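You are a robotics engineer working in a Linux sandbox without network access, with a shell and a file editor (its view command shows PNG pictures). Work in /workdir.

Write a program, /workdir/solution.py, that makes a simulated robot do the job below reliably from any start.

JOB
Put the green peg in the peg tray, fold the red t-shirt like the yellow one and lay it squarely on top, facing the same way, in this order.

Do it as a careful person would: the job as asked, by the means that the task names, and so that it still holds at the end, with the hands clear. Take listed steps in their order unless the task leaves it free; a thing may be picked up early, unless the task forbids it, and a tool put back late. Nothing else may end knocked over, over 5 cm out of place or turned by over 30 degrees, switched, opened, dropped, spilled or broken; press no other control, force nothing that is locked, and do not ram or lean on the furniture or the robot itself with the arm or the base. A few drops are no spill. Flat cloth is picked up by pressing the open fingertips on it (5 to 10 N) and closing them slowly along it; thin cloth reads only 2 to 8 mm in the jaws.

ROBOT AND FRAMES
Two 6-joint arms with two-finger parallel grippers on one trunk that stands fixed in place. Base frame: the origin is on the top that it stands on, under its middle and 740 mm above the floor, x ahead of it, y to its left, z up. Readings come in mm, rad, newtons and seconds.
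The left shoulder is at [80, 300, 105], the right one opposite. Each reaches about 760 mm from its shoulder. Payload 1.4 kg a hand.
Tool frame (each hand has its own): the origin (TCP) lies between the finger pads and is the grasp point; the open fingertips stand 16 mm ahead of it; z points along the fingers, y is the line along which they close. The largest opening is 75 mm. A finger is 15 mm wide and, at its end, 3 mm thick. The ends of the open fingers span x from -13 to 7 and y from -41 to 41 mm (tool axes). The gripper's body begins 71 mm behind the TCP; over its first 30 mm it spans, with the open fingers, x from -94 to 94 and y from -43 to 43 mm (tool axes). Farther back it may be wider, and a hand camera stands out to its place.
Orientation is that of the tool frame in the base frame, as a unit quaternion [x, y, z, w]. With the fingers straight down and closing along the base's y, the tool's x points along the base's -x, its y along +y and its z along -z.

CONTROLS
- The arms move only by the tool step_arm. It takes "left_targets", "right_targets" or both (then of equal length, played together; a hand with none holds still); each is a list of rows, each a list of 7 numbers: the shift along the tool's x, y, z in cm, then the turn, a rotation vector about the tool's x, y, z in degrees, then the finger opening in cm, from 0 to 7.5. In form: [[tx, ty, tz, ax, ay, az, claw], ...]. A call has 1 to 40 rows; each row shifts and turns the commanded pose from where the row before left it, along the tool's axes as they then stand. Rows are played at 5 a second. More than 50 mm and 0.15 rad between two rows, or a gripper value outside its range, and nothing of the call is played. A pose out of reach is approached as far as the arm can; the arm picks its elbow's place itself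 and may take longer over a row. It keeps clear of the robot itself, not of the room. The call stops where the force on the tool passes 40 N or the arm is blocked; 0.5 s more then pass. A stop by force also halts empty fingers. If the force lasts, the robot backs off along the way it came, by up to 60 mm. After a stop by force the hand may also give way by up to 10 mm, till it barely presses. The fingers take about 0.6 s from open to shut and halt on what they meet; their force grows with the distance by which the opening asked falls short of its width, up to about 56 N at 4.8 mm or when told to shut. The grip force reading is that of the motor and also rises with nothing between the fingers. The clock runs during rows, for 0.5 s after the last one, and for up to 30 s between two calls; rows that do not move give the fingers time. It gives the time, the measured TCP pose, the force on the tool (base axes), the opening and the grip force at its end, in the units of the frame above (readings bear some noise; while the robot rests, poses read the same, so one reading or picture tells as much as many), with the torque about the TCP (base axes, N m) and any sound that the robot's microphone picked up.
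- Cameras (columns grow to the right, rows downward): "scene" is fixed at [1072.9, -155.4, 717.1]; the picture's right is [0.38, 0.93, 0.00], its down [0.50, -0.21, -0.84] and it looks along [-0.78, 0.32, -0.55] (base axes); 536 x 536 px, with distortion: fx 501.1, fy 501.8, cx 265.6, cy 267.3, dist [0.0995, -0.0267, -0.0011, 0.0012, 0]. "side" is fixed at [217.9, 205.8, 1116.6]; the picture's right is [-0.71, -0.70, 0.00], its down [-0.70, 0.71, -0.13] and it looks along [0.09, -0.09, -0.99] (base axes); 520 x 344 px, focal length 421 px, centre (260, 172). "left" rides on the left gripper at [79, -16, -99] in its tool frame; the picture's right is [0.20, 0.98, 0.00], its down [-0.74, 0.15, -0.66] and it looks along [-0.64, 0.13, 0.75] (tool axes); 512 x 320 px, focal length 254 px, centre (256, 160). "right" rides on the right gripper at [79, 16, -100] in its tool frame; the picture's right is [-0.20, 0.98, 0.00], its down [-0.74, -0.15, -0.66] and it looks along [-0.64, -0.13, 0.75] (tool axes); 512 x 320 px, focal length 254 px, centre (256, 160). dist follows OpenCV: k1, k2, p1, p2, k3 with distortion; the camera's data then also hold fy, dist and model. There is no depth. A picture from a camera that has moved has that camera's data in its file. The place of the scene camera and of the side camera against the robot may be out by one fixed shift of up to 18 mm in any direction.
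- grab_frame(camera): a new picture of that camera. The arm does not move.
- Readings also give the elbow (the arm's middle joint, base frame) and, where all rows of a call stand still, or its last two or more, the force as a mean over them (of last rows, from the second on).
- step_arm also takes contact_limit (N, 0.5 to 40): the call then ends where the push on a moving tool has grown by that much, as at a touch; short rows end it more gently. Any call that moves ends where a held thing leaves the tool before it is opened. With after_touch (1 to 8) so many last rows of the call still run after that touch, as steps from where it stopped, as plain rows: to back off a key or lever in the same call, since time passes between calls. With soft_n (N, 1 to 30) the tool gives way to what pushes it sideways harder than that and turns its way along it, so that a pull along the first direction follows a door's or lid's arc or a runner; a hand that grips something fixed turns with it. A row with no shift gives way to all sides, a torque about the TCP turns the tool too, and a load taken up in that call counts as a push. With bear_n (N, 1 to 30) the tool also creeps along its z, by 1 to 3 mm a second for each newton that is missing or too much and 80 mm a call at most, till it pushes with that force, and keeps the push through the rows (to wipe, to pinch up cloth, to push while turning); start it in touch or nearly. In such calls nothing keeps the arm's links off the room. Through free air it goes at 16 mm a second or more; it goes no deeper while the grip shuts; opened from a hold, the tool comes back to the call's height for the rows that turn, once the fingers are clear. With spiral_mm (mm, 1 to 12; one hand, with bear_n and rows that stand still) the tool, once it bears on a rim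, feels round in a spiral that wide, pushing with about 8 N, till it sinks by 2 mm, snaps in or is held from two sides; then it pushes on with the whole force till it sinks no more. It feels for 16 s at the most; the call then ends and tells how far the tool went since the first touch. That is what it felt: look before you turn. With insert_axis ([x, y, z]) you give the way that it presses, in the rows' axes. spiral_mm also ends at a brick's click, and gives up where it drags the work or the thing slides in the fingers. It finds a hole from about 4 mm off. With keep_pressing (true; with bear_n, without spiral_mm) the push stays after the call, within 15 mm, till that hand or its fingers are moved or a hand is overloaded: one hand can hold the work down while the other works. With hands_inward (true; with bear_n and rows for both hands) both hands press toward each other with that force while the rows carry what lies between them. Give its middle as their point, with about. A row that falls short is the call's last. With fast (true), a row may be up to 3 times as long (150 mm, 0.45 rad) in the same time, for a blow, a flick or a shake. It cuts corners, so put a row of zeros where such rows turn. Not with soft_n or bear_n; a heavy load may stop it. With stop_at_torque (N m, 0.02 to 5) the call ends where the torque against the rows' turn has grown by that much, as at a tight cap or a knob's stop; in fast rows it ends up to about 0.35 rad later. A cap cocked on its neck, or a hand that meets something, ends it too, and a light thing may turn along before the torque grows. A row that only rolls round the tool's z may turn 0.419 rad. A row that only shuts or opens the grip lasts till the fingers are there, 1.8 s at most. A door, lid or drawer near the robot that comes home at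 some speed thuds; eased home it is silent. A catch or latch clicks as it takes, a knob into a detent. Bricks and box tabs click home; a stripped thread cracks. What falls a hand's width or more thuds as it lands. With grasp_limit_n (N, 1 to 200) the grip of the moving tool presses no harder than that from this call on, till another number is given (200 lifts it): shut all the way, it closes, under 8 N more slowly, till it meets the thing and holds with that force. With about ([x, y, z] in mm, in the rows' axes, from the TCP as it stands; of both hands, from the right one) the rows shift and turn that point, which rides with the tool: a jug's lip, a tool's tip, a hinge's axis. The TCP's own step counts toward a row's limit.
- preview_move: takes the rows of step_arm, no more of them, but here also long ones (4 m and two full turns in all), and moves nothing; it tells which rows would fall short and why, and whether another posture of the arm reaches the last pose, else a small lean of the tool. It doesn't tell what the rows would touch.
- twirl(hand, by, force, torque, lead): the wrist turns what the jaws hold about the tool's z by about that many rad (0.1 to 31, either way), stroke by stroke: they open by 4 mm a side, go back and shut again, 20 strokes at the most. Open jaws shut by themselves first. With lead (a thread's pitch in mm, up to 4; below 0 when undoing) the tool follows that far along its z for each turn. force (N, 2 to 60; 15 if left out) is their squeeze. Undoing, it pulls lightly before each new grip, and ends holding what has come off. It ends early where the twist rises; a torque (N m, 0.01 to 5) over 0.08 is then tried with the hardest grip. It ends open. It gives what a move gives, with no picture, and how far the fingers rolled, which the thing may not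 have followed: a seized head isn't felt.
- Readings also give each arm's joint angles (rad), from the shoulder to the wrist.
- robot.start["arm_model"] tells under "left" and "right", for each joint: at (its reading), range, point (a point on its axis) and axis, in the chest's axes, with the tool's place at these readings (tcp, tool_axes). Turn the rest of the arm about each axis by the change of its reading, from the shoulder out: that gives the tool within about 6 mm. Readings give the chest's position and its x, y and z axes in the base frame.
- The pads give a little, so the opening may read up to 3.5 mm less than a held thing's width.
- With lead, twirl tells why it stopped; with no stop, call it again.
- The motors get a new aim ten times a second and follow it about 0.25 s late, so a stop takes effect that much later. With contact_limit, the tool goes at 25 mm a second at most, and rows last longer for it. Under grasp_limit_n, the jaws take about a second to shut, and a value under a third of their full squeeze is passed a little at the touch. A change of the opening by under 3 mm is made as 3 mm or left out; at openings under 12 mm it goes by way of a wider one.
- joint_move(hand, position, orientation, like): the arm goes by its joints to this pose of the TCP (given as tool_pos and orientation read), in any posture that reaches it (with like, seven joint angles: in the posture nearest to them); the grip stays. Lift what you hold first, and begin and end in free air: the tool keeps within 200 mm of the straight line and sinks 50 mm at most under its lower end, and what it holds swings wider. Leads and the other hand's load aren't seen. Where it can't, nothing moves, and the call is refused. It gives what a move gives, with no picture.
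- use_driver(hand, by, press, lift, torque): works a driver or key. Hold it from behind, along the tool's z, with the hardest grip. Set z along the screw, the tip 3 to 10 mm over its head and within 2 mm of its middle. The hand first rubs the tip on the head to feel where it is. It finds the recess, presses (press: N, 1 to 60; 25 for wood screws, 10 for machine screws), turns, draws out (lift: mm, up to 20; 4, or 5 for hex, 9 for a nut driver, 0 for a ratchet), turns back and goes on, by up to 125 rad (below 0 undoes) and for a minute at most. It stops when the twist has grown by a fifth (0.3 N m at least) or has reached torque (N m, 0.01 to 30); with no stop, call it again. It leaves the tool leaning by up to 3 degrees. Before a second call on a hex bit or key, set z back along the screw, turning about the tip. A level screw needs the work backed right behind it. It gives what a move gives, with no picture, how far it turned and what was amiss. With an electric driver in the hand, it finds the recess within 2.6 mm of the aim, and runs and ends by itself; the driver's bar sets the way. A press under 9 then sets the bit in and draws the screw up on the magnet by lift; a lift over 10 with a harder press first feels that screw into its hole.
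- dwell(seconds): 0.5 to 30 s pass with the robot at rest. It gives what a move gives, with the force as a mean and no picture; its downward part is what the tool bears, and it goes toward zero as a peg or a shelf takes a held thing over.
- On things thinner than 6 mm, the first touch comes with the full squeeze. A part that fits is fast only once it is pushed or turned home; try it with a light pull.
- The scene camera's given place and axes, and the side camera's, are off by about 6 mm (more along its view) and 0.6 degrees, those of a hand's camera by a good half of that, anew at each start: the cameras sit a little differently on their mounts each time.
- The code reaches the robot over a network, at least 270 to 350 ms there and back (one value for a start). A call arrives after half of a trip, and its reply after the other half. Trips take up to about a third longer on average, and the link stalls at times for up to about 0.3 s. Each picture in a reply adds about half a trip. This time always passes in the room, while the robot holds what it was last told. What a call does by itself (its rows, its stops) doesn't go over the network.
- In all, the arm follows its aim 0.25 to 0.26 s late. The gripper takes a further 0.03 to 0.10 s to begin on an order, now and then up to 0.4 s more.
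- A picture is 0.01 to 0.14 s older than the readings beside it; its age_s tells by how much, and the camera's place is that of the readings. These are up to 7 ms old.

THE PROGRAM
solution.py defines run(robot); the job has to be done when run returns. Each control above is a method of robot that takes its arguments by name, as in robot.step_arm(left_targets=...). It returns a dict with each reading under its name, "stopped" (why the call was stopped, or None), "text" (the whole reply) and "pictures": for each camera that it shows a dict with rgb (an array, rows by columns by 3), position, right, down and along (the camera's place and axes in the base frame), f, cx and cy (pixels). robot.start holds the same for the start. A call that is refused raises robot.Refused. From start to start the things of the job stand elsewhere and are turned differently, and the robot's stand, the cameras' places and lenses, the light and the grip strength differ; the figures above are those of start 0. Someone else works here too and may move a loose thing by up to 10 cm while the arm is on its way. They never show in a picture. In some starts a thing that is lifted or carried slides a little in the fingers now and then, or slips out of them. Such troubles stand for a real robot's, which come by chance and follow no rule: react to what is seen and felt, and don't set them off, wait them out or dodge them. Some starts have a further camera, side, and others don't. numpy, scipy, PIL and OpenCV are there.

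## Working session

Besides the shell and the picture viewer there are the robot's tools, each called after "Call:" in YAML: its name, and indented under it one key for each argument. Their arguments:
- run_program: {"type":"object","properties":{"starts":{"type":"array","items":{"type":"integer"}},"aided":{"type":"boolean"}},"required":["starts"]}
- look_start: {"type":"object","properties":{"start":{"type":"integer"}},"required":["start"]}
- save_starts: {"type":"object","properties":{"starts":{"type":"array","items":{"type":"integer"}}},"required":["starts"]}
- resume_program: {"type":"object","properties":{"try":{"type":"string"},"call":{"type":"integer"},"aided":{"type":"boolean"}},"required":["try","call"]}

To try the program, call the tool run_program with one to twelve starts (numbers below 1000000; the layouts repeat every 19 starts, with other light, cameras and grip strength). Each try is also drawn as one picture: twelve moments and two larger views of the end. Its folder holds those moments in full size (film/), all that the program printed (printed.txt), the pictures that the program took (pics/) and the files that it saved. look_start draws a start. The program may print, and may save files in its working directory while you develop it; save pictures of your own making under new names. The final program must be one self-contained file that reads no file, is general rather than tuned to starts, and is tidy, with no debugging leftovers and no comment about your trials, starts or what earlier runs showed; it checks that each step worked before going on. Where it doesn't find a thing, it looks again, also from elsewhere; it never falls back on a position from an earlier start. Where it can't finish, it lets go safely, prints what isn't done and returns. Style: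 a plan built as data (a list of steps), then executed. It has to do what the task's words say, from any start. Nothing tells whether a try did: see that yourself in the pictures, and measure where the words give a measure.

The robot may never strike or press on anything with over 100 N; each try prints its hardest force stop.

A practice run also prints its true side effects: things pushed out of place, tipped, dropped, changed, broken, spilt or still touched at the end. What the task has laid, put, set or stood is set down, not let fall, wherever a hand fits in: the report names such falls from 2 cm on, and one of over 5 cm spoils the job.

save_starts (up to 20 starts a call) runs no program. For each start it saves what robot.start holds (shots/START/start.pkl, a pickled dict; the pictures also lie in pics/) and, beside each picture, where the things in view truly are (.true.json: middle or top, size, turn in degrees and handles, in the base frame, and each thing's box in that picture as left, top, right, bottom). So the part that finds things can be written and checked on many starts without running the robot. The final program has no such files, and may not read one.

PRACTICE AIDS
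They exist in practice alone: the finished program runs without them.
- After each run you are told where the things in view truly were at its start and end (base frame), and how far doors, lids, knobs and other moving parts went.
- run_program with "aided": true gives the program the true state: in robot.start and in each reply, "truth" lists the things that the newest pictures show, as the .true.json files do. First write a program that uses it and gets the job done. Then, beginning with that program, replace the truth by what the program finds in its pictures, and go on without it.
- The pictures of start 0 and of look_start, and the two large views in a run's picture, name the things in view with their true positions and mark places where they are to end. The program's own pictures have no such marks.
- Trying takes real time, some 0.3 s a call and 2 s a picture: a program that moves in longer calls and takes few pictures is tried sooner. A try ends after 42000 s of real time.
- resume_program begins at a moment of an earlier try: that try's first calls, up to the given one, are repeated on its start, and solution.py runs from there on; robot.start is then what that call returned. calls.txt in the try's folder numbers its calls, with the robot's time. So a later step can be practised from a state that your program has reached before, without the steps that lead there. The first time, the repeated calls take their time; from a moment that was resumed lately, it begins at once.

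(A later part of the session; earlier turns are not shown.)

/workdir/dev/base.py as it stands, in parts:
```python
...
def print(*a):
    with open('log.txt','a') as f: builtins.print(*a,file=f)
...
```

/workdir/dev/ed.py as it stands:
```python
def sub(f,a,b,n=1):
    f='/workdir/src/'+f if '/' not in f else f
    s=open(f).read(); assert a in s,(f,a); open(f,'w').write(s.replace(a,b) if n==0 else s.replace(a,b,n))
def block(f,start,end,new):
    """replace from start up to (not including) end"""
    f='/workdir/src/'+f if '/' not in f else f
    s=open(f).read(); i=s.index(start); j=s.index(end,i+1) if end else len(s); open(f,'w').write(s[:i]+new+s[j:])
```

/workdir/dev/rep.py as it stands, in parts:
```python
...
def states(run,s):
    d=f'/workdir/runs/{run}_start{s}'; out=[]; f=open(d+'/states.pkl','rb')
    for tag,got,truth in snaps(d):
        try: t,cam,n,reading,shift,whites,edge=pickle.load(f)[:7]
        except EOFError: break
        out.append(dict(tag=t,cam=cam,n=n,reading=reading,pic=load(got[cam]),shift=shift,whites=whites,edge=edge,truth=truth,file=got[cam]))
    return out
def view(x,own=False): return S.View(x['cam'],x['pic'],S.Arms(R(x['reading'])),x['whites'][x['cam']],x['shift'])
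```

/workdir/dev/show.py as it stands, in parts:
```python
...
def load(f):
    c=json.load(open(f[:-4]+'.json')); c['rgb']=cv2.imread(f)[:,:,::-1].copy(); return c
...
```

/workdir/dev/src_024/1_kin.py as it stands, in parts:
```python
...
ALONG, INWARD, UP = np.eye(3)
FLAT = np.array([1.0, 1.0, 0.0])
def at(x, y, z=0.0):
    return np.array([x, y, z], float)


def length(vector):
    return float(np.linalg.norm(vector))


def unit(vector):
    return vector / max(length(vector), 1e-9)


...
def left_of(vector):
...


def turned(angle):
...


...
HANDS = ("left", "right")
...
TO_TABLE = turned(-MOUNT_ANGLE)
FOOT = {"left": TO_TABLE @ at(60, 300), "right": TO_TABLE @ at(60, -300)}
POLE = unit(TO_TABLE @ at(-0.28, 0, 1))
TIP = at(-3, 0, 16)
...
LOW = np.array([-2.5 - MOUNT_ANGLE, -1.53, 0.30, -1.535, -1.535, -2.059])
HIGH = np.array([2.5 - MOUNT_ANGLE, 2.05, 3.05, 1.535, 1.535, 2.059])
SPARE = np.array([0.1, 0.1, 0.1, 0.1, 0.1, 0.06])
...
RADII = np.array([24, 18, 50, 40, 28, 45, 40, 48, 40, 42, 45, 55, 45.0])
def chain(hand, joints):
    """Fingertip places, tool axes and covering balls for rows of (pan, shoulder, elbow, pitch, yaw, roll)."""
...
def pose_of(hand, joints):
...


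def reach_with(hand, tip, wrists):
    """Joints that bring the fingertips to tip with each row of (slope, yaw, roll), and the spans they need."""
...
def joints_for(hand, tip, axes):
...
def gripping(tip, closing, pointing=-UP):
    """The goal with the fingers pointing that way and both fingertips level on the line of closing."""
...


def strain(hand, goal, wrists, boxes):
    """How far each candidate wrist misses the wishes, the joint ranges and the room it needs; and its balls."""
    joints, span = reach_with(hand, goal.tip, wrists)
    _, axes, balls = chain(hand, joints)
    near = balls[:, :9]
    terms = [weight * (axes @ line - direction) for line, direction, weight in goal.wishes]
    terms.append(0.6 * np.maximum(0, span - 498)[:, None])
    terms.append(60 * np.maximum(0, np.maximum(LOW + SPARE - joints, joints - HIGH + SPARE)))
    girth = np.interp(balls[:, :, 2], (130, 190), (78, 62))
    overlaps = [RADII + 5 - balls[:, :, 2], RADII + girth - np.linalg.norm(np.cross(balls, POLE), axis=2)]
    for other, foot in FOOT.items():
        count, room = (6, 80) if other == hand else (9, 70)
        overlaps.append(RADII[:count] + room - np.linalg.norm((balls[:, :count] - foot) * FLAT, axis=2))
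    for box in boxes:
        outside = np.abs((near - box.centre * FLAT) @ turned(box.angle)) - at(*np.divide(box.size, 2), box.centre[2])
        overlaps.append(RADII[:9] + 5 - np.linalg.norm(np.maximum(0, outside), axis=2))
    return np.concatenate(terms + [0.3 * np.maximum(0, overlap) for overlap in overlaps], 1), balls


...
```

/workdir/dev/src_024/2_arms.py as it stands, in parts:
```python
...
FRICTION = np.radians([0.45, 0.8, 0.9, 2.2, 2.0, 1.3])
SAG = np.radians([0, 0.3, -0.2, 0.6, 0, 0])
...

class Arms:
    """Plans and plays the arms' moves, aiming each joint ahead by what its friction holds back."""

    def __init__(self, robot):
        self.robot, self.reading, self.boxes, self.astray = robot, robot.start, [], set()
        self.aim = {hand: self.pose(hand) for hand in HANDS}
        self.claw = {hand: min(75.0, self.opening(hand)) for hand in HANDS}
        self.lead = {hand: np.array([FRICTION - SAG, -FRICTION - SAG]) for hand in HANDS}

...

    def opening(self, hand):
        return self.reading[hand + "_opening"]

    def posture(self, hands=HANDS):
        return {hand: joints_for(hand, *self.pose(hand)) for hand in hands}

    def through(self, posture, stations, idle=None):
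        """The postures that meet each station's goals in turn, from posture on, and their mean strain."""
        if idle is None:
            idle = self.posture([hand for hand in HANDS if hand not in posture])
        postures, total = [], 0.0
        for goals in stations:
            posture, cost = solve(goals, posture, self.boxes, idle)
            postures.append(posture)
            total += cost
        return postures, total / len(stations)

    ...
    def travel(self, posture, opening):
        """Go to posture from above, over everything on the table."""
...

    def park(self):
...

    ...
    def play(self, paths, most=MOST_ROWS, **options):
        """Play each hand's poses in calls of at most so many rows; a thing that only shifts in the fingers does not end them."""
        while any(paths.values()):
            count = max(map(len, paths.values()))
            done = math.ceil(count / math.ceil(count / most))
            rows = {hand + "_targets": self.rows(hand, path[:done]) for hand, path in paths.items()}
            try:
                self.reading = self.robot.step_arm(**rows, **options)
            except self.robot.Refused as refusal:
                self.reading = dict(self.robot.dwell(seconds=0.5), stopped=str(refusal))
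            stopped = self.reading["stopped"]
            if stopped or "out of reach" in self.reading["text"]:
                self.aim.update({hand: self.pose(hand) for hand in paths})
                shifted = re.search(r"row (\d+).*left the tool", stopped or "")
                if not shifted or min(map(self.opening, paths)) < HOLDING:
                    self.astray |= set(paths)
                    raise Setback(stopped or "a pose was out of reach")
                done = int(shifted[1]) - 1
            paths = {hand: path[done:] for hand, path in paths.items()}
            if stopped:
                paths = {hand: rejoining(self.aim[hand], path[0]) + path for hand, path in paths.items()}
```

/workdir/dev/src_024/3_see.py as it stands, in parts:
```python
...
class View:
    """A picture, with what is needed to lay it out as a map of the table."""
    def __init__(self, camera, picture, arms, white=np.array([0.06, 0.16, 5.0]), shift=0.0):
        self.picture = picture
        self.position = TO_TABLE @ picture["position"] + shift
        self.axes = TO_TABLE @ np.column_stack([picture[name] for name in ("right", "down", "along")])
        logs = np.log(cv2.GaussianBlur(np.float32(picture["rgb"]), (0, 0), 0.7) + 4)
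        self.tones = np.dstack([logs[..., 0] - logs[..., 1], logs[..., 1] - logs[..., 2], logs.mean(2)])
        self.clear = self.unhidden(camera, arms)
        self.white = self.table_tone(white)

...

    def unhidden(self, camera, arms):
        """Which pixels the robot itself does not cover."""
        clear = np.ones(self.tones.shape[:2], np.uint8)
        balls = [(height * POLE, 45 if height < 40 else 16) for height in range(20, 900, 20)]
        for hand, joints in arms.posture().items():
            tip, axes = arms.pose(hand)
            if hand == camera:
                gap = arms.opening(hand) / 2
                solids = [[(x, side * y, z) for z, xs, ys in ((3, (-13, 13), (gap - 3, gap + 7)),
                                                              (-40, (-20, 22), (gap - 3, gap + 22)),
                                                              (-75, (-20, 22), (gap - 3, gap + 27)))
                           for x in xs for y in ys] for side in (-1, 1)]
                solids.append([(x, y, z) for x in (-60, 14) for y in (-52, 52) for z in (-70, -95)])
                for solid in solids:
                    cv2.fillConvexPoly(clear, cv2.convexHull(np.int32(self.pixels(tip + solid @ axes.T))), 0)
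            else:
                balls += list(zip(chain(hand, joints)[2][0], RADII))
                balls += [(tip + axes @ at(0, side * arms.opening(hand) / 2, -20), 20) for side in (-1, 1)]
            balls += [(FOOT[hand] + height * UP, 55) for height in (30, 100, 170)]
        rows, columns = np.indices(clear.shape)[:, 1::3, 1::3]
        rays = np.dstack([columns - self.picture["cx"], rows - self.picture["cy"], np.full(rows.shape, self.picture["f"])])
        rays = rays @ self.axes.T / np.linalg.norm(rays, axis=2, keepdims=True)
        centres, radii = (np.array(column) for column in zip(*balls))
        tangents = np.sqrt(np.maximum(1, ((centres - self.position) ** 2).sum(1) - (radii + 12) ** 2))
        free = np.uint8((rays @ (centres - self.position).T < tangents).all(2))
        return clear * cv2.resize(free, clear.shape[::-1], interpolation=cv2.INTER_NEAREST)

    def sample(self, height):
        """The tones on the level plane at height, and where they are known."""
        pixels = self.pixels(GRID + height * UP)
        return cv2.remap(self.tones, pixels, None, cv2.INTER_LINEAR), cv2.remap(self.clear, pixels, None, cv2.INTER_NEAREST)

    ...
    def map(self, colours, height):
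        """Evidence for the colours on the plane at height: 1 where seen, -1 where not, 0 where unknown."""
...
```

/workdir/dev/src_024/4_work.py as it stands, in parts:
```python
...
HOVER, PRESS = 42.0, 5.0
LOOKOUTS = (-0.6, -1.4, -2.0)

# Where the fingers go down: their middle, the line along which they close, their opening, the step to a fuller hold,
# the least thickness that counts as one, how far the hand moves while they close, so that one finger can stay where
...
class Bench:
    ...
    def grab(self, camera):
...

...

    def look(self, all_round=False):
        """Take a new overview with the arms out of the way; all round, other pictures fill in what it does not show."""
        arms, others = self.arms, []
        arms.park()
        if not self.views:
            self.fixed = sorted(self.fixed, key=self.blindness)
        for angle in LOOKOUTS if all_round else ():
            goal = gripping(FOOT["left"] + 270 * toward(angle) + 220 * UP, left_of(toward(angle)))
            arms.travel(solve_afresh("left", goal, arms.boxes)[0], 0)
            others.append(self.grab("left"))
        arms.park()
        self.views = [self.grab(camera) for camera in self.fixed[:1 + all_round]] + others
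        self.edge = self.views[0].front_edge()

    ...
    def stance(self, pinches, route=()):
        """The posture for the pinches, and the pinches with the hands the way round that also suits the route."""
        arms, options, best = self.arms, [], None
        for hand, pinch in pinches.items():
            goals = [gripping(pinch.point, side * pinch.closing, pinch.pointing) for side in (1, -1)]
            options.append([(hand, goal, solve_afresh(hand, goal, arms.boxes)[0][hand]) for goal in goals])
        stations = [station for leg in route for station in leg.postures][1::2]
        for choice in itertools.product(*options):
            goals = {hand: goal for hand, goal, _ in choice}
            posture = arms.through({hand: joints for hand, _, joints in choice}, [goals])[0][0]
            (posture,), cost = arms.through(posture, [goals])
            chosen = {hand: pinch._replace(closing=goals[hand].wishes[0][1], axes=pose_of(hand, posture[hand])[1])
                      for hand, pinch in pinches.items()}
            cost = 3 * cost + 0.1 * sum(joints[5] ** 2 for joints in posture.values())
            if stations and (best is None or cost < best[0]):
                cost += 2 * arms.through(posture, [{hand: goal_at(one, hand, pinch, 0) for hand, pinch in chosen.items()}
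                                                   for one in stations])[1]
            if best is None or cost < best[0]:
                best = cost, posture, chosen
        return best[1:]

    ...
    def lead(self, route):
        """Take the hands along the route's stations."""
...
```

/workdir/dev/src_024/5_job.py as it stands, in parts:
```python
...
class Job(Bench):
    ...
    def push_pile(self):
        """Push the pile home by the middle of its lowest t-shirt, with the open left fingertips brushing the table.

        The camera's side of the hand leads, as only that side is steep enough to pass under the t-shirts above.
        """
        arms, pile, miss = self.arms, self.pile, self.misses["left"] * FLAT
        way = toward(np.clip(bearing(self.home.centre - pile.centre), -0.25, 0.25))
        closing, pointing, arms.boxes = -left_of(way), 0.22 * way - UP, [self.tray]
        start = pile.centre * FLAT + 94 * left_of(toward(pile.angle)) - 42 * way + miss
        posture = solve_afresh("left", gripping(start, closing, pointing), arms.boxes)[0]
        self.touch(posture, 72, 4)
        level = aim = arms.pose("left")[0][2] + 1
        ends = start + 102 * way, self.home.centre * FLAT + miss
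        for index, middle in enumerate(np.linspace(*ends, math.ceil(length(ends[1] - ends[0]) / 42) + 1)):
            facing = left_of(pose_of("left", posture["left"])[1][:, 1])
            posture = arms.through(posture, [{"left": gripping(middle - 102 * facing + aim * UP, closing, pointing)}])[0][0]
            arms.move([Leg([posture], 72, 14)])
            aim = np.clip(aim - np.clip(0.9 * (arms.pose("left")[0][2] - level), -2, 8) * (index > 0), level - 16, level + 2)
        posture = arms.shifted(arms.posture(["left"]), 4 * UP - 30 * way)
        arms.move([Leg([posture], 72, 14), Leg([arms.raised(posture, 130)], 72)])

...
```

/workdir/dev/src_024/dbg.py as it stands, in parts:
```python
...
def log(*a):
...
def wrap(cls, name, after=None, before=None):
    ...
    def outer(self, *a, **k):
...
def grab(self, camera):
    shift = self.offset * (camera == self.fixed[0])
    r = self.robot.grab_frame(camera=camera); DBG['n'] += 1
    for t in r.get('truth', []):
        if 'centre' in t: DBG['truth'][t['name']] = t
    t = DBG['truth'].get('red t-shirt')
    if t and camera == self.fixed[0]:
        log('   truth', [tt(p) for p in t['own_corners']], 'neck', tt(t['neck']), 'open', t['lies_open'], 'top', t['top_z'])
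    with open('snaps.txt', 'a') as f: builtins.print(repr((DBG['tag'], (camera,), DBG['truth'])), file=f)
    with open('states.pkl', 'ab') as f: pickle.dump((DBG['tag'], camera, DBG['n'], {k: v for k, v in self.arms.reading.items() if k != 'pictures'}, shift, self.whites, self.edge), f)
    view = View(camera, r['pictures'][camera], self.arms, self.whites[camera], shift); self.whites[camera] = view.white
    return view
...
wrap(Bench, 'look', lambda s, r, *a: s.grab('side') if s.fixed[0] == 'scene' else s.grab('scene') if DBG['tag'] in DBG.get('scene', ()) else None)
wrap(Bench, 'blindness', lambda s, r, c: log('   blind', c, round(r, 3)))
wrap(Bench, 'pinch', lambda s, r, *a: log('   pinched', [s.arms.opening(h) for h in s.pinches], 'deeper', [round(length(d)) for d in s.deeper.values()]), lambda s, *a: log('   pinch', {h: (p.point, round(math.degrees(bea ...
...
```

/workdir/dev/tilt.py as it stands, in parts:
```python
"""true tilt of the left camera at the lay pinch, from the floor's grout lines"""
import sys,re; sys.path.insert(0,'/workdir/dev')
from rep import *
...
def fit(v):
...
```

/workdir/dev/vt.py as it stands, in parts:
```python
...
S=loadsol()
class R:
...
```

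```bash
cd /workdir; cat > /tmp/e1.py <<'EOF'
import sys; sys.path.insert(0,'/workdir/dev')
from ed import *
block('1_kin.py','def strain(hand, goal, wrists, boxes):',None,'''class Planner:
    """Finds postures that meet the hands' goals, clear of the robot itself and of the boxes on the table.

    Postures hold the joints' true angles: their readings plus the arm's offsets.
    """

    def __init__(self):
        self.boxes, self.offsets = [], {hand: np.zeros(6) for hand in HANDS}

    def strain(self, hand, goal, wrists):
        """How far each candidate wrist misses the wishes, the joint ranges and the room it needs; and its balls."""
        joints, span = reach_with(hand, goal.tip, wrists)
        readings = joints - self.offsets[hand]
        axes, balls = chain(hand, joints)[1], chain(hand, readings)[2]
        terms = [weight * (axes @ line - direction) for line, direction, weight in goal.wishes]
        terms.append(0.6 * np.maximum(0, span - 498)[:, None])
        terms.append(60 * np.maximum(0, np.maximum(LOW + SPARE - readings, readings - HIGH + SPARE)))
        girth = np.interp(balls[:, :, 2], (130, 190), (78, 62))
        overlaps = [RADII + 5 - balls[:, :, 2], RADII + girth - np.linalg.norm(np.cross(balls, POLE), axis=2)]
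        for other, foot in FOOT.items():
            count, room = (6, 80) if other == hand else (9, 70)
            overlaps.append(RADII[:count] + room - np.linalg.norm((balls[:, :count] - foot) * FLAT, axis=2))
        for box in self.boxes:
            local = (balls[:, :9] - box.centre * FLAT) @ turned(box.angle)
            outside = np.abs(local) - at(*np.divide(box.size, 2), box.centre[2])
            overlaps.append(RADII[:9] + 5 - np.linalg.norm(np.maximum(0, outside), axis=2))
        return np.concatenate(terms + [0.3 * np.maximum(0, overlap) for overlap in overlaps], 1), balls

    def solve(self, goals, start, idle=None, keep=0.25):
        """The posture near start that best meets the hands' goals, and its remaining strain."""
        first = np.concatenate([[start[hand][1:4].sum(), *start[hand][4:]] for hand in goals])
        count = len(first)
        resting = [chain(hand, joints - self.offsets[hand])[2] for hand, joints in (idle or {}).items()]

        def residuals(wrists):
            terms, bodies = [keep * (wrists - first)], list(resting)
            for index, (hand, goal) in enumerate(goals.items()):
                term, balls = self.strain(hand, goal, wrists[:, 3 * index:3 * index + 3])
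                terms.append(term)
                bodies.append(balls)
            if len(bodies) == 2:
                gaps = np.linalg.norm(bodies[0][:, :, None] - bodies[1][:, None], axis=3) - RADII[:, None] - RADII
                terms.append(0.15 * np.maximum(0, 35 - gaps).reshape(len(wrists), -1))
            return np.concatenate(terms, 1)

        wrists, probes = first, np.vstack([np.zeros(count), 1e-5 * np.eye(count)])
        for _ in range(30):
            rows = residuals(wrists + probes)
            slopes = (rows[1:] - rows[0]) / 1e-5
            step = -np.linalg.solve(slopes @ slopes.T + 0.3 * np.eye(count), slopes @ rows[0])
            trials = wrists + np.outer([0, 1, 0.5, 0.25, 0.1, 0.03], step * min(1, 0.5 / (np.abs(step).max() + 1e-9)))
            costs = (residuals(trials) ** 2).sum(1)
            wrists = trials[costs.argmin()]
            if costs.min() > costs[0] - 1e-3:
                break
        posture = {hand: reach_with(hand, goal.tip, wrists[None, 3 * index:3 * index + 3])[0][0]
                   for index, (hand, goal) in enumerate(goals.items())}
        return posture, float((residuals(wrists[None])[0, count:] ** 2).sum())

    def solve_afresh(self, hand, goal):
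        """One arm's best joints for a goal, from whichever way round the wrist gets there."""
        slope = 2.9 - max(0.0, goal.tip[2] - 100) / 250
        seeds = reach_with(hand, goal.tip, np.array([[slope, 0, roll] for roll in (-1.4, 0, 1.4)]))[0]
        return min((self.solve({hand: goal}, {hand: seed}, keep=0.02) for seed in seeds), key=lambda found: found[1])[0][hand]
''')
block('2_arms.py','class Arms:','    def opening(self, hand):','''class Arms(Planner):
    """Plays the arms' moves, aiming each joint ahead by what its friction holds back and its reading is off."""

    def __init__(self, robot):
        super().__init__()
        self.robot, self.reading, self.astray = robot, robot.start, set()
        self.aim = {hand: self.read_pose(hand) for hand in HANDS}
        self.claw = {hand: min(75.0, self.opening(hand)) for hand in HANDS}
        self.lead = {hand: np.array([FRICTION - SAG, -FRICTION - SAG]) for hand in HANDS}

    def read_pose(self, hand):
        axes = TO_TABLE @ Rotation.from_quat(self.reading[hand + "_orientation"]).as_matrix()
        return TO_TABLE @ self.reading[hand + "_tool_pos"] + axes @ TIP, axes

    def pose(self, hand):
        return pose_of(hand, self.posture([hand])[hand])

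''')
sub('2_arms.py','''        return {hand: joints_for(hand, *self.pose(hand)) for hand in hands}
''','''        return {hand: joints_for(hand, *self.read_pose(hand)) + self.offsets[hand] for hand in hands}

    def true_up(self, hand, twist):
        """Put it down to the wrist's joints that the hand truly stands turned by twist, a rotation vector."""
        axes = chain(hand, self.posture([hand])[hand] + np.vstack([np.zeros(6), 1e-4 * np.eye(6)[3:]]))[1]
        spins = Rotation.from_matrix(axes[1:] @ axes[0].T).as_rotvec() / 1e-4
        change = np.concatenate([np.zeros(3), np.linalg.solve(spins.T, twist)])
        self.offsets[hand] += change
        self.lead[hand] -= change
''')
sub('2_arms.py','posture, cost = solve(goals, posture, self.boxes, idle)','posture, cost = self.solve(goals, posture, idle)')
sub('2_arms.py','self.aim.update({hand: self.pose(hand) for hand in paths})','self.aim.update({hand: self.read_pose(hand) for hand in paths})')
sub('3_see.py','''        logs = np.log(''','''        if camera in HANDS:
            (read_tip, read_axes), (tip, axes) = arms.read_pose(camera), arms.pose(camera)
            self.position, self.axes = tip + axes @ read_axes.T @ (self.position - read_tip), axes @ read_axes.T @ self.axes
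        logs = np.log(''')
sub('3_see.py','''    def unhidden(self, camera, arms):''','''    def rays(self, pixels):
        """The lines of sight through pixels, the lens's distortion aside."""
        rays = (pixels - (self.picture["cx"], self.picture["cy"])) / self.picture["f"] @ self.axes[:, :2].T + self.axes[:, 2]
        return rays / np.linalg.norm(rays, axis=-1, keepdims=True)

    def unhidden(self, camera, arms):''')
block('3_see.py','        rows, columns = np.indices(clear.shape)[:, 1::3, 1::3]','        centres, radii = ','''        rays = self.rays(np.dstack(np.indices(clear.shape)[::-1, 1::3, 1::3]))
''')
sub('3_see.py','''    def sample(self, height):''','''    def twist(self):
        """The small turn of the camera that sets the room's straight edges square to the table; zero if few show."""
        gray = cv2.resize(cv2.cvtColor(self.picture["rgb"], cv2.COLOR_RGB2GRAY), None, None, 2, 2, cv2.INTER_CUBIC)
        lines = cv2.createLineSegmentDetector().detect(cv2.createCLAHE(4, (6, 4)).apply(cv2.GaussianBlur(gray, (0, 0), 1.5)))[0]
        ends = np.reshape([] if lines is None else lines, (-1, 2, 2)) / 2 + 0.25
        columns, rows = np.int32(ends.mean(1) - 0.5).T
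        spans = np.linalg.norm(ends[:, 0] - ends[:, 1], axis=1) * self.clear[rows, columns]
        rays, spans, twist = self.rays(ends[spans > 22]), spans[spans > 22], np.zeros(3)
        planes = np.cross(rays[:, 0], rays[:, 1])
        planes /= np.linalg.norm(planes, axis=1, keepdims=True)
        for slack in np.geomspace(0.12, 0.015, 25):
            normals = planes @ Rotation.from_rotvec(twist).as_matrix().T
            runs = np.eye(3)[np.abs(normals[:, :2]).argmin(1)]
            errors, slopes = (normals * runs).sum(1), np.cross(normals, runs)
            weighted = slopes.T * (spans / 50) ** 1.5 / (1 + (errors / slack) ** 2) ** 2
            twist -= np.linalg.solve(weighted @ slopes + 0.01 * np.eye(3), weighted @ errors + 0.01 * twist)
        return twist * ((np.abs(errors) < 0.015).sum() >= 15 and length(twist) < 0.2)

    def sample(self, height):''')
sub('4_work.py','''    def look(self, all_round=False):
        """Take a new overview with the arms out of the way; all round, other pictures fill in what it does not show."""
        arms, others = self.arms, []
        arms.park()
        if not self.views:
            self.fixed = sorted(self.fixed, key=self.blindness)
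''','''    def true_wrists(self):
        """Let the hand cameras look out over the floor, whose lines tell how the wrists truly stand."""
        arms, goals = self.arms, {}
        for hand, place in FLOOR_VIEWS.items():
            out = unit((place - FOOT[hand]) * FLAT)
            goals[hand] = gripping(place, left_of(out), 0.2 * out - UP)
        arms.travel(arms.through(arms.posture(), [goals])[0][0], 75)
        for hand in HANDS:
            arms.true_up(hand, self.grab(hand).twist())

    def look(self, all_round=False):
        """Take a new overview with the arms out of the way; all round, other pictures fill in what it does not show."""
        arms, others = self.arms, []
        if not self.views:
            self.true_wrists()
        arms.park()
        if not self.views:
            self.fixed = sorted(self.fixed, key=self.blindness)
''')
sub('4_work.py','LOOKOUTS = (-0.6, -1.4, -2.0)\n','LOOKOUTS = (-0.6, -1.4, -2.0)\nFLOOR_VIEWS = {"left": at(360, -380, 150), "right": at(60, -490, 130)}\n')
sub('4_work.py','arms.travel(solve_afresh("left", goal, arms.boxes)[0], 0)','arms.travel({"left": arms.solve_afresh("left", goal)}, 0)')
sub('4_work.py','solve_afresh(hand, goal, arms.boxes)[0][hand])','arms.solve_afresh(hand, goal))')
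sub('5_job.py','posture = solve_afresh("left", gripping(start, closing, pointing), arms.boxes)[0]','posture = {"left": arms.solve_afresh("left", gripping(start, closing, pointing))}')
sub('dbg.py','shift, self.whites, self.edge), f)','shift, self.whites, self.edge, self.arms.offsets), f)')
sub('dbg.py',"wrap(Bench, 'blindness'","wrap(Arms, 'true_up', lambda s, r, hand, twist: log('   wrist', hand, np.degrees(s.offsets[hand][3:])))\nwrap(Bench, 'blindness'")
sub('/workdir/dev/rep.py',"        try: t,cam,n,reading,shift,whites,edge=pickle.load(f)[:7]\n        except EOFError: break\n","        try: rec=pickle.load(f); t,cam,n,reading,shift,whites,edge=rec[:7]\n        except EOFError: break\n")
sub('/workdir/dev/rep.py',"truth=truth,file=got[cam])","truth=truth,file=got[cam],offsets=rec[7] if len(rec)>7 else None)")
sub('/workdir/dev/rep.py',"def view(x,own=False): return S.View(x['cam'],x['pic'],S.Arms(R(x['reading'])),x['whites'][x['cam']],x['shift'])","""def view(x,own=False):
    a=S.Arms(R(x['reading']))
    if x.get('offsets'): a.offsets=x['offsets']
    return S.View(x['cam'],x['pic'],a,x['whites'][x['cam']],x['shift'])""")
EOF
python3 /tmp/e1.py && src/mk.sh src/dbg.py dev/r21.py && cat > dev/tilt4.py <<'EOF'
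import sys,re,os,time; sys.path.insert(0,'/workdir/dev')
from tilt import *
np.set_printoptions(precision=1,suppress=True,linewidth=220,sign=' ')
for s in sorted(map(int,os.listdir('/workdir/shots')),key=lambda s:(s%19,s)):
    if s>60 and s<1039: continue
    d=pickle.load(open(f'/workdir/shots/{s}/start.pkl','rb')); a=S.Arms(R(d)); line=f'{s:>7} L{s%19:<2}'
    for h in ('right','left'):
        v=S.View(h,d['pictures'][h],a); p,n,m,ss=fit(v); t=time.time(); tw=v.twist(); t=time.time()-t
        a.true_up(h,tw); tw2=S.View(h,d['pictures'][h],a).twist()
        line+=f' | {h[:2]} {p!s:18} n {n:2d}/{m:2d} new {np.degrees(tw)!s:18} after {np.degrees(tw2)!s:18} off {np.degrees(a.offsets[h][3:])!s:18}'
    print(line)
EOF
python3 dev/tilt4.py
```

```text
      0 L0  | ri [ 0.4  1.1 -3.6]   n 93/94 new [ 0.4  1.1 -3.6]   after [ 0. -0. -0.]      off [ 1.  -0.4  3.6]   | le [ 1.3 -4.9  5. ]   n 17/29 new [-0. -0.  0.]      after [-0. -0.  0.]      off [ 0.  0.  0.]     
     19 L0  | ri [ 0.3  0.8 -3.9]   n 81/83 new [ 0.3  0.8 -3.9]   after [ 0. -0. -0.]      off [ 0.7 -0.3  3.9]   | le [ 0.3 -3.8  4. ]   n 13/32 new [-0. -0.  0.]      after [-0. -0.  0.]      off [ 0.  0.  0.]     
     38 L0  | ri [ 0.7  0.7 -3.3]   n 105/109 new [ 0.7  0.7 -3.3]   after [ 0. -0. -0.]      off [ 0.9  0.   3.3]   | le [-0.  -1.5  2.4]   n 14/28 new [ 0. -0.  0.]      after [ 0. -0.  0.]      off [ 0.  0.  0.]     
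   1045 L0  | ri [ 0.8  0.9 -3.7]   n 99/101 new [ 0.9  0.9 -3.7]   after [ 0. -0. -0.]      off [ 1.2  0.1  3.7]   | le [ 1.2 -3.9  4.3]   n 12/29 new [ 0. -0.  0.]      after [ 0. -0.  0.]      off [ 0.  0.  0.]     
      1 L1  | ri [-2.1 -2.6 -0.9]   n 97/102 new [-2.1 -2.6 -0.9]   after [-0.  0. -0.]      off [-3.3  0.4  0.9]   | le [-0.1 -1.   0.8]   n 17/29 new [-0. -0.  0.]      after [-0. -0.  0.]      off [ 0.  0.  0.]     
     20 L1  | ri [-1.9 -2.5 -1. ]   n 89/92 new [-1.9 -2.6 -1. ]   after [-0.  0. -0.]      off [-3.1  0.5  1. ]   | le [-0.2 -0.7  0.9]   n 17/32 new [-0. -0.  0.]      after [-0. -0.  0.]      off [ 0.  0.  0.]     
   1046 L1  | ri [-2.  -2.6 -0.8]   n 95/97 new [-2.  -2.6 -0.8]   after [-0.  0. -0.]      off [-3.2  0.4  0.8]   | le [ 0.1 -0.4  1.1]   n 22/35 new [ 0.1 -0.4  1.1]   after [ 0. -0. -0.]      off [-0.2  0.4 -1.1]  
  88883 L1  | ri [-2.3 -2.7 -0.7]   n 92/97 new [-2.3 -2.7 -0.7]   after [-0.  0. -0.]      off [-3.6  0.3  0.7]   | le [ 0.5 -0.8  1.1]   n 24/43 new [ 0.5 -0.8  1.1]   after [ 0.  0. -0.]      off [-0.2  0.9 -1.1]  
      2 L2  | ri [-2.4  0.8  0.9]   n 98/100 new [-2.3  0.8  0.9]   after [-0. -0.  0.]      off [-1.  -2.3 -0.9]   | le [ 0.8  0.1 -1.2]   n 12/47 new [ 0.  0. -0.]      after [ 0.  0. -0.]      off [ 0.  0.  0.]     
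     21 L2  | ri [-2.5  1.1  0.7]   n 88/92 new [-2.5  1.1  0.7]   after [-0. -0.  0.]      off [-0.9 -2.5 -0.7]   | le [ 0.4  0.7 -1.8]   n  8/42 new [-0.  0. -0.]      after [-0.  0. -0.]      off [ 0.  0.  0.]     
   1047 L2  | ri [-2.6  0.5  0.4]   n 94/97 new [-2.6  0.5  0.4]   after [-0. -0.  0.]      off [-1.5 -2.2 -0.4]   | le [ 0.7  0.1 -1.8]   n  8/34 new [ 0. -0. -0.]      after [ 0. -0. -0.]      off [ 0.  0.  0.]     
 978901 L2  | ri [-2.4  0.6  0.6]   n 101/104 new [-2.4  0.7  0.6]   after [-0. -0.  0.]      off [-1.2 -2.2 -0.5]   | le [ 1.4  0.  -1.8]   n  8/38 new [ 0. -0. -0.]      after [ 0. -0. -0.]      off [ 0.  0.  0.]     
      3 L3  | ri [-1.2 -1.4 -0.8]   n 76/78 new [-1.2 -1.4 -0.8]   after [-0.  0. -0.]      off [-1.8  0.1  0.8]   | le [-4.4 -0.5  1.5]   n 14/24 new [-0. -0.  0.]      after [-0. -0.  0.]      off [ 0.  0.  0.]     
     22 L3  | ri [-1.3 -1.4 -0.5]   n 102/104 new [-1.3 -1.4 -0.5]   after [-0.  0. -0.]      off [-1.9  0.1  0.5]   | le [-2.7 -0.7  1.1]   n 21/30 new [-2.  -0.7  1.1]   after [-0. -0.  0.]      off [-2.  -0.9 -1.1]  
   1048 L3  | ri [-1.3 -0.9 -0.7]   n 97/100 new [-1.3 -0.9 -0.7]   after [-0.  0.  0.]      off [-1.6 -0.3  0.7]   | le [-3.6 -0.8  1.7]   n 17/29 new [-3.6 -0.7  1.7]   after [-0.  -0.1  0.1]   off [-3.1 -2.  -1.7]  
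  55559 L3  | ri [-1.3 -1.1 -0.5]   n 80/85 new [-1.3 -1.1 -0.5]   after [-0.  0.  0.]      off [-1.7 -0.2  0.5]   | le [-3.8 -0.7  1.8]   n 17/29 new [-3.8 -0.7  1.8]   after [-0.1 -0.1  0.1]   off [-3.3 -2.1 -1.7]  
 856789 L3  | ri [-1.4 -1.1 -1. ]   n 97/98 new [-1.4 -1.1 -1. ]   after [-0.  0.  0.]      off [-1.8 -0.2  1. ]   | le [-4.3 -0.6  1.5]   n 17/30 new [-4.5 -0.6  1.5]   after [-0.3 -0.1  0.1]   off [-3.6 -2.7 -1.5]  
      4 L4  | ri [ 1.1 -1.9 -0.8]   n 85/88 new [ 1.1 -1.9 -0.8]   after [-0. -0. -0.]      off [-0.6  2.1  0.7]   | le [ 2.5  2.4 -1.3]   n 15/25 new [ 2.5  2.4 -1.3]   after [ 0. -0. -0.]      off [ 3.5  0.1  1.3]  
     23 L4  | ri [ 0.8 -2.2 -0.7]   n 90/96 new [ 0.8 -2.1 -0.7]   after [-0. -0. -0.]      off [-0.9  2.1  0.7]   | le [ 2.7  2.4 -1.1]   n 13/30 new [ 0.  0. -0.]      after [ 0.  0. -0.]      off [ 0.  0.  0.]     
   1049 L4  | ri [ 1.4 -2.  -0.8]   n 91/92 new [ 1.4 -2.  -0.8]   after [-0. -0. -0.]      off [-0.5  2.4  0.7]   | le [ 2.7  3.2 -1.3]   n 13/29 new [ 0.  0. -0.]      after [ 0.  0. -0.]      off [ 0.  0.  0.]     
 345671 L4  | ri [ 0.8 -2.  -0.9]   n 95/98 new [ 0.8 -2.  -0.9]   after [-0. -0. -0.]      off [-0.9  2.   0.9]   | le [ 3.1  2.5 -1.5]   n 10/24 new [ 0.  0. -0.]      after [ 0.  0. -0.]      off [ 0.  0.  0.]     
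 456783 L4  | ri [ 0.8 -2.4 -0.9]   n 95/98 new [ 0.8 -2.4 -0.9]   after [-0. -0. -0.]      off [-1.2  2.2  0.8]   | le [ 2.7  2.4 -1.5]   n 16/30 new [ 0.  0. -0.]      after [ 0.  0. -0.]      off [ 0.  0.  0.]     
 567895 L4  | ri [ 0.8 -2.  -0.9]   n 74/78 new [ 0.8 -2.  -0.9]   after [-0. -0. -0.]      off [-0.9  2.   0.9]   | le [ 3.1  2.5 -1.1]   n 16/34 new [ 3.1  2.4 -1. ]   after [ 0. -0.  0.]      off [ 3.9  0.5  1. ]  
      5 L5  | ri [-2.8 -1.9 -2.1]   n 89/92 new [-2.8 -1.8 -2.1]   after [-0.  0.  0.]      off [-3.3 -0.7  2.1]   | le [20.5 -2.6 -4.1]   n  7/16 new [ 0. -0. -0.]      after [ 0. -0. -0.]      off [ 0.  0.  0.]     
     24 L5  | ri [-2.9 -2.  -2.1]   n 98/102 new [-2.9 -2.  -2.1]   after [-0.   0.1  0. ]   off [-3.5 -0.7  2.1]   | le [-0.4 -2.9 -3.6]   n 16/24 new [-0.4 -2.9 -3.6]   after [-0.1  0.  -0. ]   off [-2.2  1.8  3.6]  
   1050 L5  | ri [-2.7 -1.4 -2.4]   n 80/84 new [-2.7 -1.4 -2.4]   after [-0.   0.1  0. ]   off [-2.9 -0.9  2.4]   | le [-0.6 -3.3 -3.3]   n 11/23 new [-0. -0. -0.]      after [-0. -0. -0.]      off [ 0.  0.  0.]     
      6 L6  | ri [-3.2 -1.9  0.7]   n 79/82 new [-3.2 -1.9  0.7]   after [-0. -0.  0.]      off [-3.6 -1.  -0.7]   | le [ 6.5 -0.  -0.3]   n 24/49 new [ 6.5  0.  -0.3]   after [ 0.  -0.   0.2]   off [ 4.7  4.5  0.3]  
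     25 L6  | ri [-3.5 -1.9  0.6]   n 95/97 new [-3.4 -1.9  0.6]   after [ 0. -0.  0.]      off [-3.7 -1.2 -0.6]   | le [ 6.6 -0.1  0.1]   n 19/42 new [ 6.5 -0.1  0.1]   after [ 0.1 -0.   0.2]   off [ 4.6  4.5 -0.2]  
   1051 L6  | ri [-2.4 -1.5  0.7]   n 88/91 new [-2.5 -1.5  0.7]   after [ 0. -0.  0.]      off [-2.8 -0.7 -0.7]   | le [ 6.8  0.4  0.2]   n 15/37 new [ 0.  0.  0.]      after [ 0.  0.  0.]      off [ 0.  0.  0.]     
  77773 L6  | ri [-2.9 -1.5  0.3]   n 100/104 new [-2.9 -1.5  0.3]   after [ 0. -0.  0.]      off [-3.  -1.  -0.3]   | le [-1.4  0.4  0.2]   n 19/51 new [-1.4  0.4  0.2]   after [-0. -0.  0.]      off [-0.7 -1.3 -0.1]  
 789019 L6  | ri [-2.8 -1.7  0.7]   n 95/98 new [-2.8 -1.7  0.7]   after [ 0. -0.  0.]      off [-3.2 -0.8 -0.7]   | le [-1.4  0.2  0.1]   n 21/42 new [ 7.   0.2  0.1]   after [ 0.2 -0.   0.2]   off [ 5.1  4.8 -0.2]  
 901233 L6  | ri [-3.1 -1.4  0.5]   n 115/119 new [-3.1 -1.4  0.5]   after [ 0. -0.  0.]      off [-3.1 -1.2 -0.5]   | le [-1.4  0.3  0.1]   n 22/44 new [ 6.6  0.3  0.1]   after [ 0.1 -0.   0.2]   off [ 4.9  4.4 -0.2]  
      7 L7  | ri [ 0.8  3.6 -3.9]   n 100/104 new [ 0.8  3.6 -3.9]   after [ 0.1 -0.  -0.1]   off [ 3.1 -1.8  4. ]   | le [ 1.   2.3 -0.4]   n 13/29 new [ 0.  0. -0.]      after [ 0.  0. -0.]      off [ 0.  0.  0.]     
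     26 L7  | ri [ 0.6  3.2 -3.8]   n 97/103 new [ 0.6  3.2 -3.8]   after [ 0.1 -0.  -0. ]   off [ 2.7 -1.7  3.9]   | le [ 1.6  2.7 -0.7]   n 16/28 new [ 1.7  2.7 -0.7]   after [ 0. -0. -0.]      off [ 3.1 -0.8  0.7]  
   1052 L7  | ri [ 0.6  3.4 -4.1]   n 101/104 new [ 0.6  3.4 -4.1]   after [ 0.1 -0.  -0.1]   off [ 2.8 -1.9  4.1]   | le [-2.3  2.7 -0.1]   n 14/28 new [-0.  0. -0.]      after [-0.  0. -0.]      off [ 0.  0.  0.]     
      8 L8  | ri [-0.1  1.3  2.3]   n 105/106 new [-0.1  1.3  2.3]   after [-0. -0. -0.]      off [ 0.8 -1.  -2.3]   | le [ 1.  -0.3 -0.5]   n 14/41 new [ 0. -0. -0.]      after [ 0. -0. -0.]      off [ 0.  0.  0.]     
     27 L8  | ri [-0.2  1.3  2.4]   n 104/107 new [-0.2  1.3  2.4]   after [-0. -0. -0.]      off [ 0.8 -1.1 -2.4]   | le [ 1.3 -0.4 -0.1]   n 11/43 new [ 0. -0. -0.]      after [ 0. -0. -0.]      off [ 0.  0.  0.]     
   1053 L8  | ri [ 0.4  1.5  2.7]   n 101/106 new [ 0.4  1.5  2.7]   after [-0.  0. -0.]      off [ 1.4 -0.8 -2.7]   | le [ 1.2 -0.  -0.2]   n 15/50 new [ 0. -0. -0.]      after [ 0. -0. -0.]      off [ 0.  0.  0.]     
  44449 L8  | ri [ 0.1  1.4  2.8]   n 101/104 new [ 0.1  1.4  2.8]   after [-0.  0. -0.]      off [ 1.1 -1.  -2.8]   | le [ 1.1  0.3  0. ]   n 12/39 new [-0.  0. -0.]      after [-0.  0. -0.]      off [ 0.  0.  0.]     
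 734567 L8  | ri [ 0.3  1.8  2.6]   n 103/106 new [ 0.3  1.8  2.6]   after [-0.  0. -0.]      off [ 1.5 -1.1 -2.5]   | le [-0.2 -0.5 -0.4]   n 11/40 new [-0. -0. -0.]      after [-0. -0. -0.]      off [ 0.  0.  0.]     
      9 L9  | ri [ 1.2  0.9 -1.7]   n 100/101 new [ 1.2  0.9 -1.7]   after [ 0. -0.  0.]      off [ 1.5  0.2  1.7]   | le [ 1.6  4.  -0.8]   n 11/30 new [-0.  0. -0.]      after [-0.  0. -0.]      off [ 0.  0.  0.]     
     28 L9  | ri [ 1.   1.3 -1.8]   n 98/99 new [ 1.   1.3 -1.8]   after [ 0. -0. -0.]      off [ 1.6 -0.2  1.8]   | le [ 2.8  3.6 -1.3]   n 12/32 new [-0.  0. -0.]      after [-0.  0. -0.]      off [ 0.  0.  0.]     
   1054 L9  | ri [ 0.8  0.7 -2.2]   n 79/81 new [ 0.9  0.8 -2.2]   after [ 0. -0. -0.]      off [ 1.1  0.1  2.2]   | le [ 2.8  3.7 -1.2]   n 10/40 new [-0.  0. -0.]      after [-0.  0. -0.]      off [ 0.  0.  0.]     
 890121 L9  | ri [ 1.1  1.1 -1.9]   n 94/96 new [ 1.1  1.1 -1.9]   after [ 0. -0. -0.]      off [ 1.5  0.   1.9]   | le [-12.2   4.   -1.7] n 12/24 new [-0.  0. -0.]      after [-0.  0. -0.]      off [ 0.  0.  0.]     
     10 L10 | ri [ 1.6  0.2 -4. ]   n 102/106 new [ 1.6  0.2 -4. ]   after [ 0.  -0.1  0. ]   off [ 1.2  1.1  4. ]   | le [-1.2 -0.4  1.4]   n  9/36 new [-0. -0.  0.]      after [-0. -0.  0.]      off [ 0.  0.  0.]     
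     29 L10 | ri [ 1.4  0.1 -4. ]   n 94/98 new [ 1.4  0.1 -4. ]   after [ 0. -0.  0.]      off [ 1.  1.  4.]      | le [-1.4 -0.4  1.2]   n  8/23 new [-0. -0.  0.]      after [-0. -0.  0.]      off [ 0.  0.  0.]     
   1055 L10 | ri [ 1.8 -0.3 -4.3]   n 100/102 new [ 1.8 -0.3 -4.3]   after [-0.  -0.1  0. ]   off [ 1.   1.6  4.2]   | le [-0.9  0.6  1.6]   n 13/33 new [-0.  0.  0.]      after [-0.  0.  0.]      off [ 0.  0.  0.]     
     11 L11 | ri [-0.3 -2.4  1.2]   n 89/94 new [-0.3 -2.4  1.2]   after [ 0. -0. -0.]      off [-1.9  1.5 -1.3]   | le [-0.5  1.5  0.8]   n 20/48 new [-0.5  1.5  0.7]   after [-0. -0. -0.]      off [ 0.7 -1.4 -0.7]  
     30 L11 | ri [-0.  -2.8  1.5]   n 100/103 new [-0.1 -2.8  1.5]   after [ 0. -0. -0.]      off [-2.   1.9 -1.5]   | le [-0.2  1.6  0.6]   n 15/48 new [-0.2  1.6  0.5]   after [-0.  0. -0.]      off [ 1.  -1.3 -0.5]  
   1056 L11 | ri [-0.2 -2.7  1.8]   n 89/92 new [-0.2 -2.7  1.8]   after [ 0. -0. -0.]      off [-2.1  1.7 -1.8]   | le [-0.4  1.6  1. ]   n 19/57 new [-0.4  1.8  0.9]   after [-0.  0. -0.]      off [ 0.9 -1.6 -0.9]  
     12 L12 | ri [-3.4  0.9 -1.4]   n 114/117 new [-3.4  0.9 -1.4]   after [ 0.  0.  0.]      off [-1.8 -3.   1.4]   | le [-0.2 -1.4  3.6]   n 15/30 new [-0.2 -1.3  3.6]   after [ 0. -0. -0.]      off [-1.1  0.8 -3.6]  
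     31 L12 | ri [-3.   1.  -1.4]   n 104/106 new [-3.   0.9 -1.4]   after [ 0.  0.  0.]      off [-1.5 -2.8  1.5]   | le [-0.4 -1.   3.9]   n 14/32 new [-0.3 -1.   3.9]   after [ 0. -0. -0.]      off [-1.   0.5 -3.9]  
   1057 L12 | ri [-3.3  0.9 -1.9]   n 112/115 new [-3.3  0.9 -1.9]   after [ 0.   0.1  0. ]   off [-1.7 -2.9  1.9]   | le [-0.8 -1.   3.4]   n 12/30 new [-0. -0.  0.]      after [-0. -0.  0.]      off [ 0.  0.  0.]     
     13 L13 | ri [ 0.6  2.1  0.7]   n 91/93 new [ 0.6  2.1  0.7]   after [-0.  0. -0.]      off [ 1.9 -1.1 -0.7]   | le [-0.1  0.7 -0.5]   n 14/44 new [-0.  0. -0.]      after [-0.  0. -0.]      off [ 0.  0.  0.]     
     32 L13 | ri [ 0.4  2.3  0.3]   n 94/95 new [ 0.3  2.3  0.3]   after [-0.  0. -0.]      off [ 1.9 -1.3 -0.3]   | le [-0.7  0.4 -0.5]   n 18/43 new [-0.7  0.5 -0.5]   after [-0.  0. -0.]      off [-0.1 -0.8  0.5]  
   1039 L13 | ri [ 0.6  2.2  0.7]   n 99/100 new [ 0.6  2.2  0.7]   after [-0.  0. -0.]      off [ 2.  -1.2 -0.7]   | le [ 0.4  0.8 -0.8]   n 12/38 new [ 0.  0. -0.]      after [ 0.  0. -0.]      off [ 0.  0.  0.]     
   1058 L13 | ri [ 0.4  2.1  0.4]   n 97/98 new [ 0.4  2.1  0.4]   after [-0.  0. -0.]      off [ 1.8 -1.2 -0.4]   | le [-0.1  0.8 -0.9]   n 16/40 new [-0.1  0.8 -0.8]   after [ 0.  0. -0.]      off [ 0.5 -0.6  0.8]  
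  99991 L13 | ri [ 0.6  2.2  0.9]   n 102/104 new [ 0.6  2.2  0.9]   after [-0.  0. -0.]      off [ 2.  -1.2 -0.9]   | le [-0.5  0.8 -0.7]   n 12/35 new [-0.  0. -0.]      after [-0.  0. -0.]      off [ 0.  0.  0.]     
 612345 L13 | ri [ 0.4  2.1  0.7]   n 92/93 new [ 0.4  2.1  0.7]   after [-0.  0. -0.]      off [ 1.7 -1.2 -0.7]   | le [ 0.   0.6 -0.9]   n 14/36 new [ 0.  0. -0.]      after [ 0.  0. -0.]      off [ 0.  0.  0.]     
     14 L14 | ri [-1.2 -2.  -0.8]   n 87/89 new [-1.2 -1.9 -0.8]   after [-0.  0. -0.]      off [-2.3  0.5  0.8]   | le [-1.6  1.  -1.6]   n 23/54 new [-0.3 -6.4  3.1]   after [ 0.2 -0.  -0.2]   off [-4.7  4.3 -3.1]  
     33 L14 | ri [-0.8 -2.4 -0.7]   n 96/99 new [-0.7 -2.4 -0.7]   after [-0.  0. -0.]      off [-2.2  1.1  0.7]   | le [-1.6  1.  -1.5]   n 17/40 new [-1.7  1.1 -1.5]   after [-0.  0.  0.]      off [-0.4 -1.9  1.6]  
   1040 L14 | ri [-1.1 -2.4 -0.8]   n 68/72 new [-1.1 -2.4 -0.8]   after [-0.  0. -0.]      off [-2.5  0.9  0.7]   | le [-1.5  0.9 -1.3]   n 16/50 new [-0.  0. -0.]      after [-0.  0. -0.]      off [ 0.  0.  0.]     
 123457 L14 | ri [-1.5 -2.4 -0.8]   n 99/103 new [-1.4 -2.4 -0.8]   after [-0.  0. -0.]      off [-2.7  0.7  0.8]   | le [-1.1  1.4 -1.7]   n 18/48 new [ 0. -0.  0.]      after [ 0. -0.  0.]      off [ 0.  0.  0.]     
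 234569 L14 | ri [-1.5 -1.9 -0.7]   n 108/112 new [-1.5 -1.9 -0.7]   after [-0.  0. -0.]      off [-2.4  0.3  0.7]   | le [-1.2  1.1 -1.6]   n 15/34 new [-0.  0. -0.]      after [-0.  0. -0.]      off [ 0.  0.  0.]     
     15 L15 | ri [ 1.7 -0.8  1. ]   n 98/99 new [ 1.7 -0.8  1. ]   after [ 0.  0.  0.]      off [ 0.7  1.7 -1. ]   | le [ 0.3 -0.3  1.5]   n  8/29 new [ 0.  0.  0.]      after [ 0.  0.  0.]      off [ 0.  0.  0.]     
     34 L15 | ri [ 2.  -0.8  1.3]   n 93/94 new [ 2.  -0.7  1.3]   after [ 0.  0.  0.]      off [ 0.8  1.9 -1.3]   | le [ 1.1  0.2  1.7]   n  8/46 new [ 0.  0.  0.]      after [ 0.  0.  0.]      off [ 0.  0.  0.]     
   1041 L15 | ri [ 1.9 -0.4  1.1]   n 91/94 new [ 1.9 -0.4  1.1]   after [ 0.  0.  0.]      off [ 1.1  1.6 -1.1]   | le [ 0.5  0.2  1.6]   n  9/46 new [ 0.  0.  0.]      after [ 0.  0.  0.]      off [ 0.  0.  0.]     
  66667 L15 | ri [ 1.7 -1.   1.3]   n 92/95 new [ 1.6 -0.9  1.2]   after [ 0.  0.  0.]      off [ 0.5  1.8 -1.3]   | le [ 0.5 -0.1  1.3]   n  9/36 new [ 0.  0.  0.]      after [ 0.  0.  0.]      off [ 0.  0.  0.]     
     16 L16 | ri [ 2.8  3.4  2.2]   n 90/92 new [ 2.9  3.4  2.2]   after [-0.1  0.1 -0. ]   off [ 4.5 -0.4 -2.2]   | le [ 2.5  2.9 -1.9]   n 22/43 new [ 3.   3.  -1.7]   after [ 0.1 -0.  -0. ]   off [ 4.3 -0.   1.7]  
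     35 L16 | ri [ 3.3  3.5  2.1]   n 84/90 new [ 3.2  3.5  2.1]   after [-0.1  0.1 -0. ]   off [ 4.8 -0.1 -2.1]   | le [ 5.6  0.9 -0.2]   n 16/36 new [-0.  0. -0.]      after [-0.  0. -0.]      off [ 0.  0.  0.]     
   1042 L16 | ri [ 3.4  3.3  2.1]   n 86/87 new [ 3.4  3.3  2.1]   after [-0.1  0.1  0. ]   off [ 4.8  0.1 -2.1]   | le [-0.9  2.4 -1.6]   n 15/32 new [ 0.  0. -0.]      after [ 0.  0. -0.]      off [ 0.  0.  0.]     
 500001 L16 | ri [ 2.5  3.4  2.4]   n 91/93 new [ 2.5  3.4  2.4]   after [-0.1  0.1 -0. ]   off [ 4.2 -0.6 -2.4]   | le [ 3.9  1.6 -1. ]   n 13/34 new [-0.  0. -0.]      after [-0.  0. -0.]      off [ 0.  0.  0.]     
     17 L17 | ri [-2.5 -0.7  0.3]   n 97/101 new [-2.5 -0.7  0.3]   after [-0. -0.  0.]      off [-2.2 -1.3 -0.3]   | le [ 0.4  2.1 -2. ]   n 13/44 new [ 0.  0. -0.]      after [ 0.  0. -0.]      off [ 0.  0.  0.]     
     36 L17 | ri [-2.4 -0.7  0.4]   n 94/96 new [-2.4 -0.7  0.4]   after [-0. -0.  0.]      off [-2.2 -1.2 -0.3]   | le [ 0.2  1.8 -2. ]   n 12/45 new [ 0.  0. -0.]      after [ 0.  0. -0.]      off [ 0.  0.  0.]     
   1043 L17 | ri [-2.5 -0.7  0.3]   n 90/96 new [-2.5 -0.6  0.3]   after [-0. -0.  0.]      off [-2.2 -1.3 -0.3]   | le [ 0.4  1.2 -2.3]   n  8/45 new [ 0.  0. -0.]      after [ 0.  0. -0.]      off [ 0.  0.  0.]     
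     18 L18 | ri [-0.8  2.7 -0.7]   n 101/101 new [-0.8  2.7 -0.7]   after [ 0.  0. -0.]      off [ 1.4 -2.4  0.8]   | le [ 0.4 -0.3 -2.8]   n 11/56 new [ 0.  0.  0.]      after [ 0.  0.  0.]      off [ 0.  0.  0.]     
     37 L18 | ri [-0.6  2.5 -1.2]   n 105/107 new [-0.7  2.5 -1.2]   after [ 0.  0. -0.]      off [ 1.3 -2.2  1.2]   | le [ 0.6  0.1 -2.4]   n 10/51 new [ 0.  0. -0.]      after [ 0.  0. -0.]      off [ 0.  0.  0.]     
   1044 L18 | ri [-0.6  2.8 -0.8]   n 109/113 new [-0.6  2.8 -0.8]   after [ 0.  0. -0.]      off [ 1.6 -2.4  0.8]   | le [ 0.6  1.1 -2.4]   n  8/38 new [ 0.  0. -0.]      after [ 0.  0. -0.]      off [ 0.  0.  0.]     
 678907 L18 | ri [-1.2  2.7 -1. ]   n 103/105 new [-1.2  2.8 -1. ]   after [ 0.  0. -0.]      off [ 1.1 -2.8  1. ]   | le [ 0.7 -2.6 -3.1]   n  9/46 new [ 0.  0. -0.]      after [ 0.  0. -0.]      off [ 0.  0.  0.]     
```

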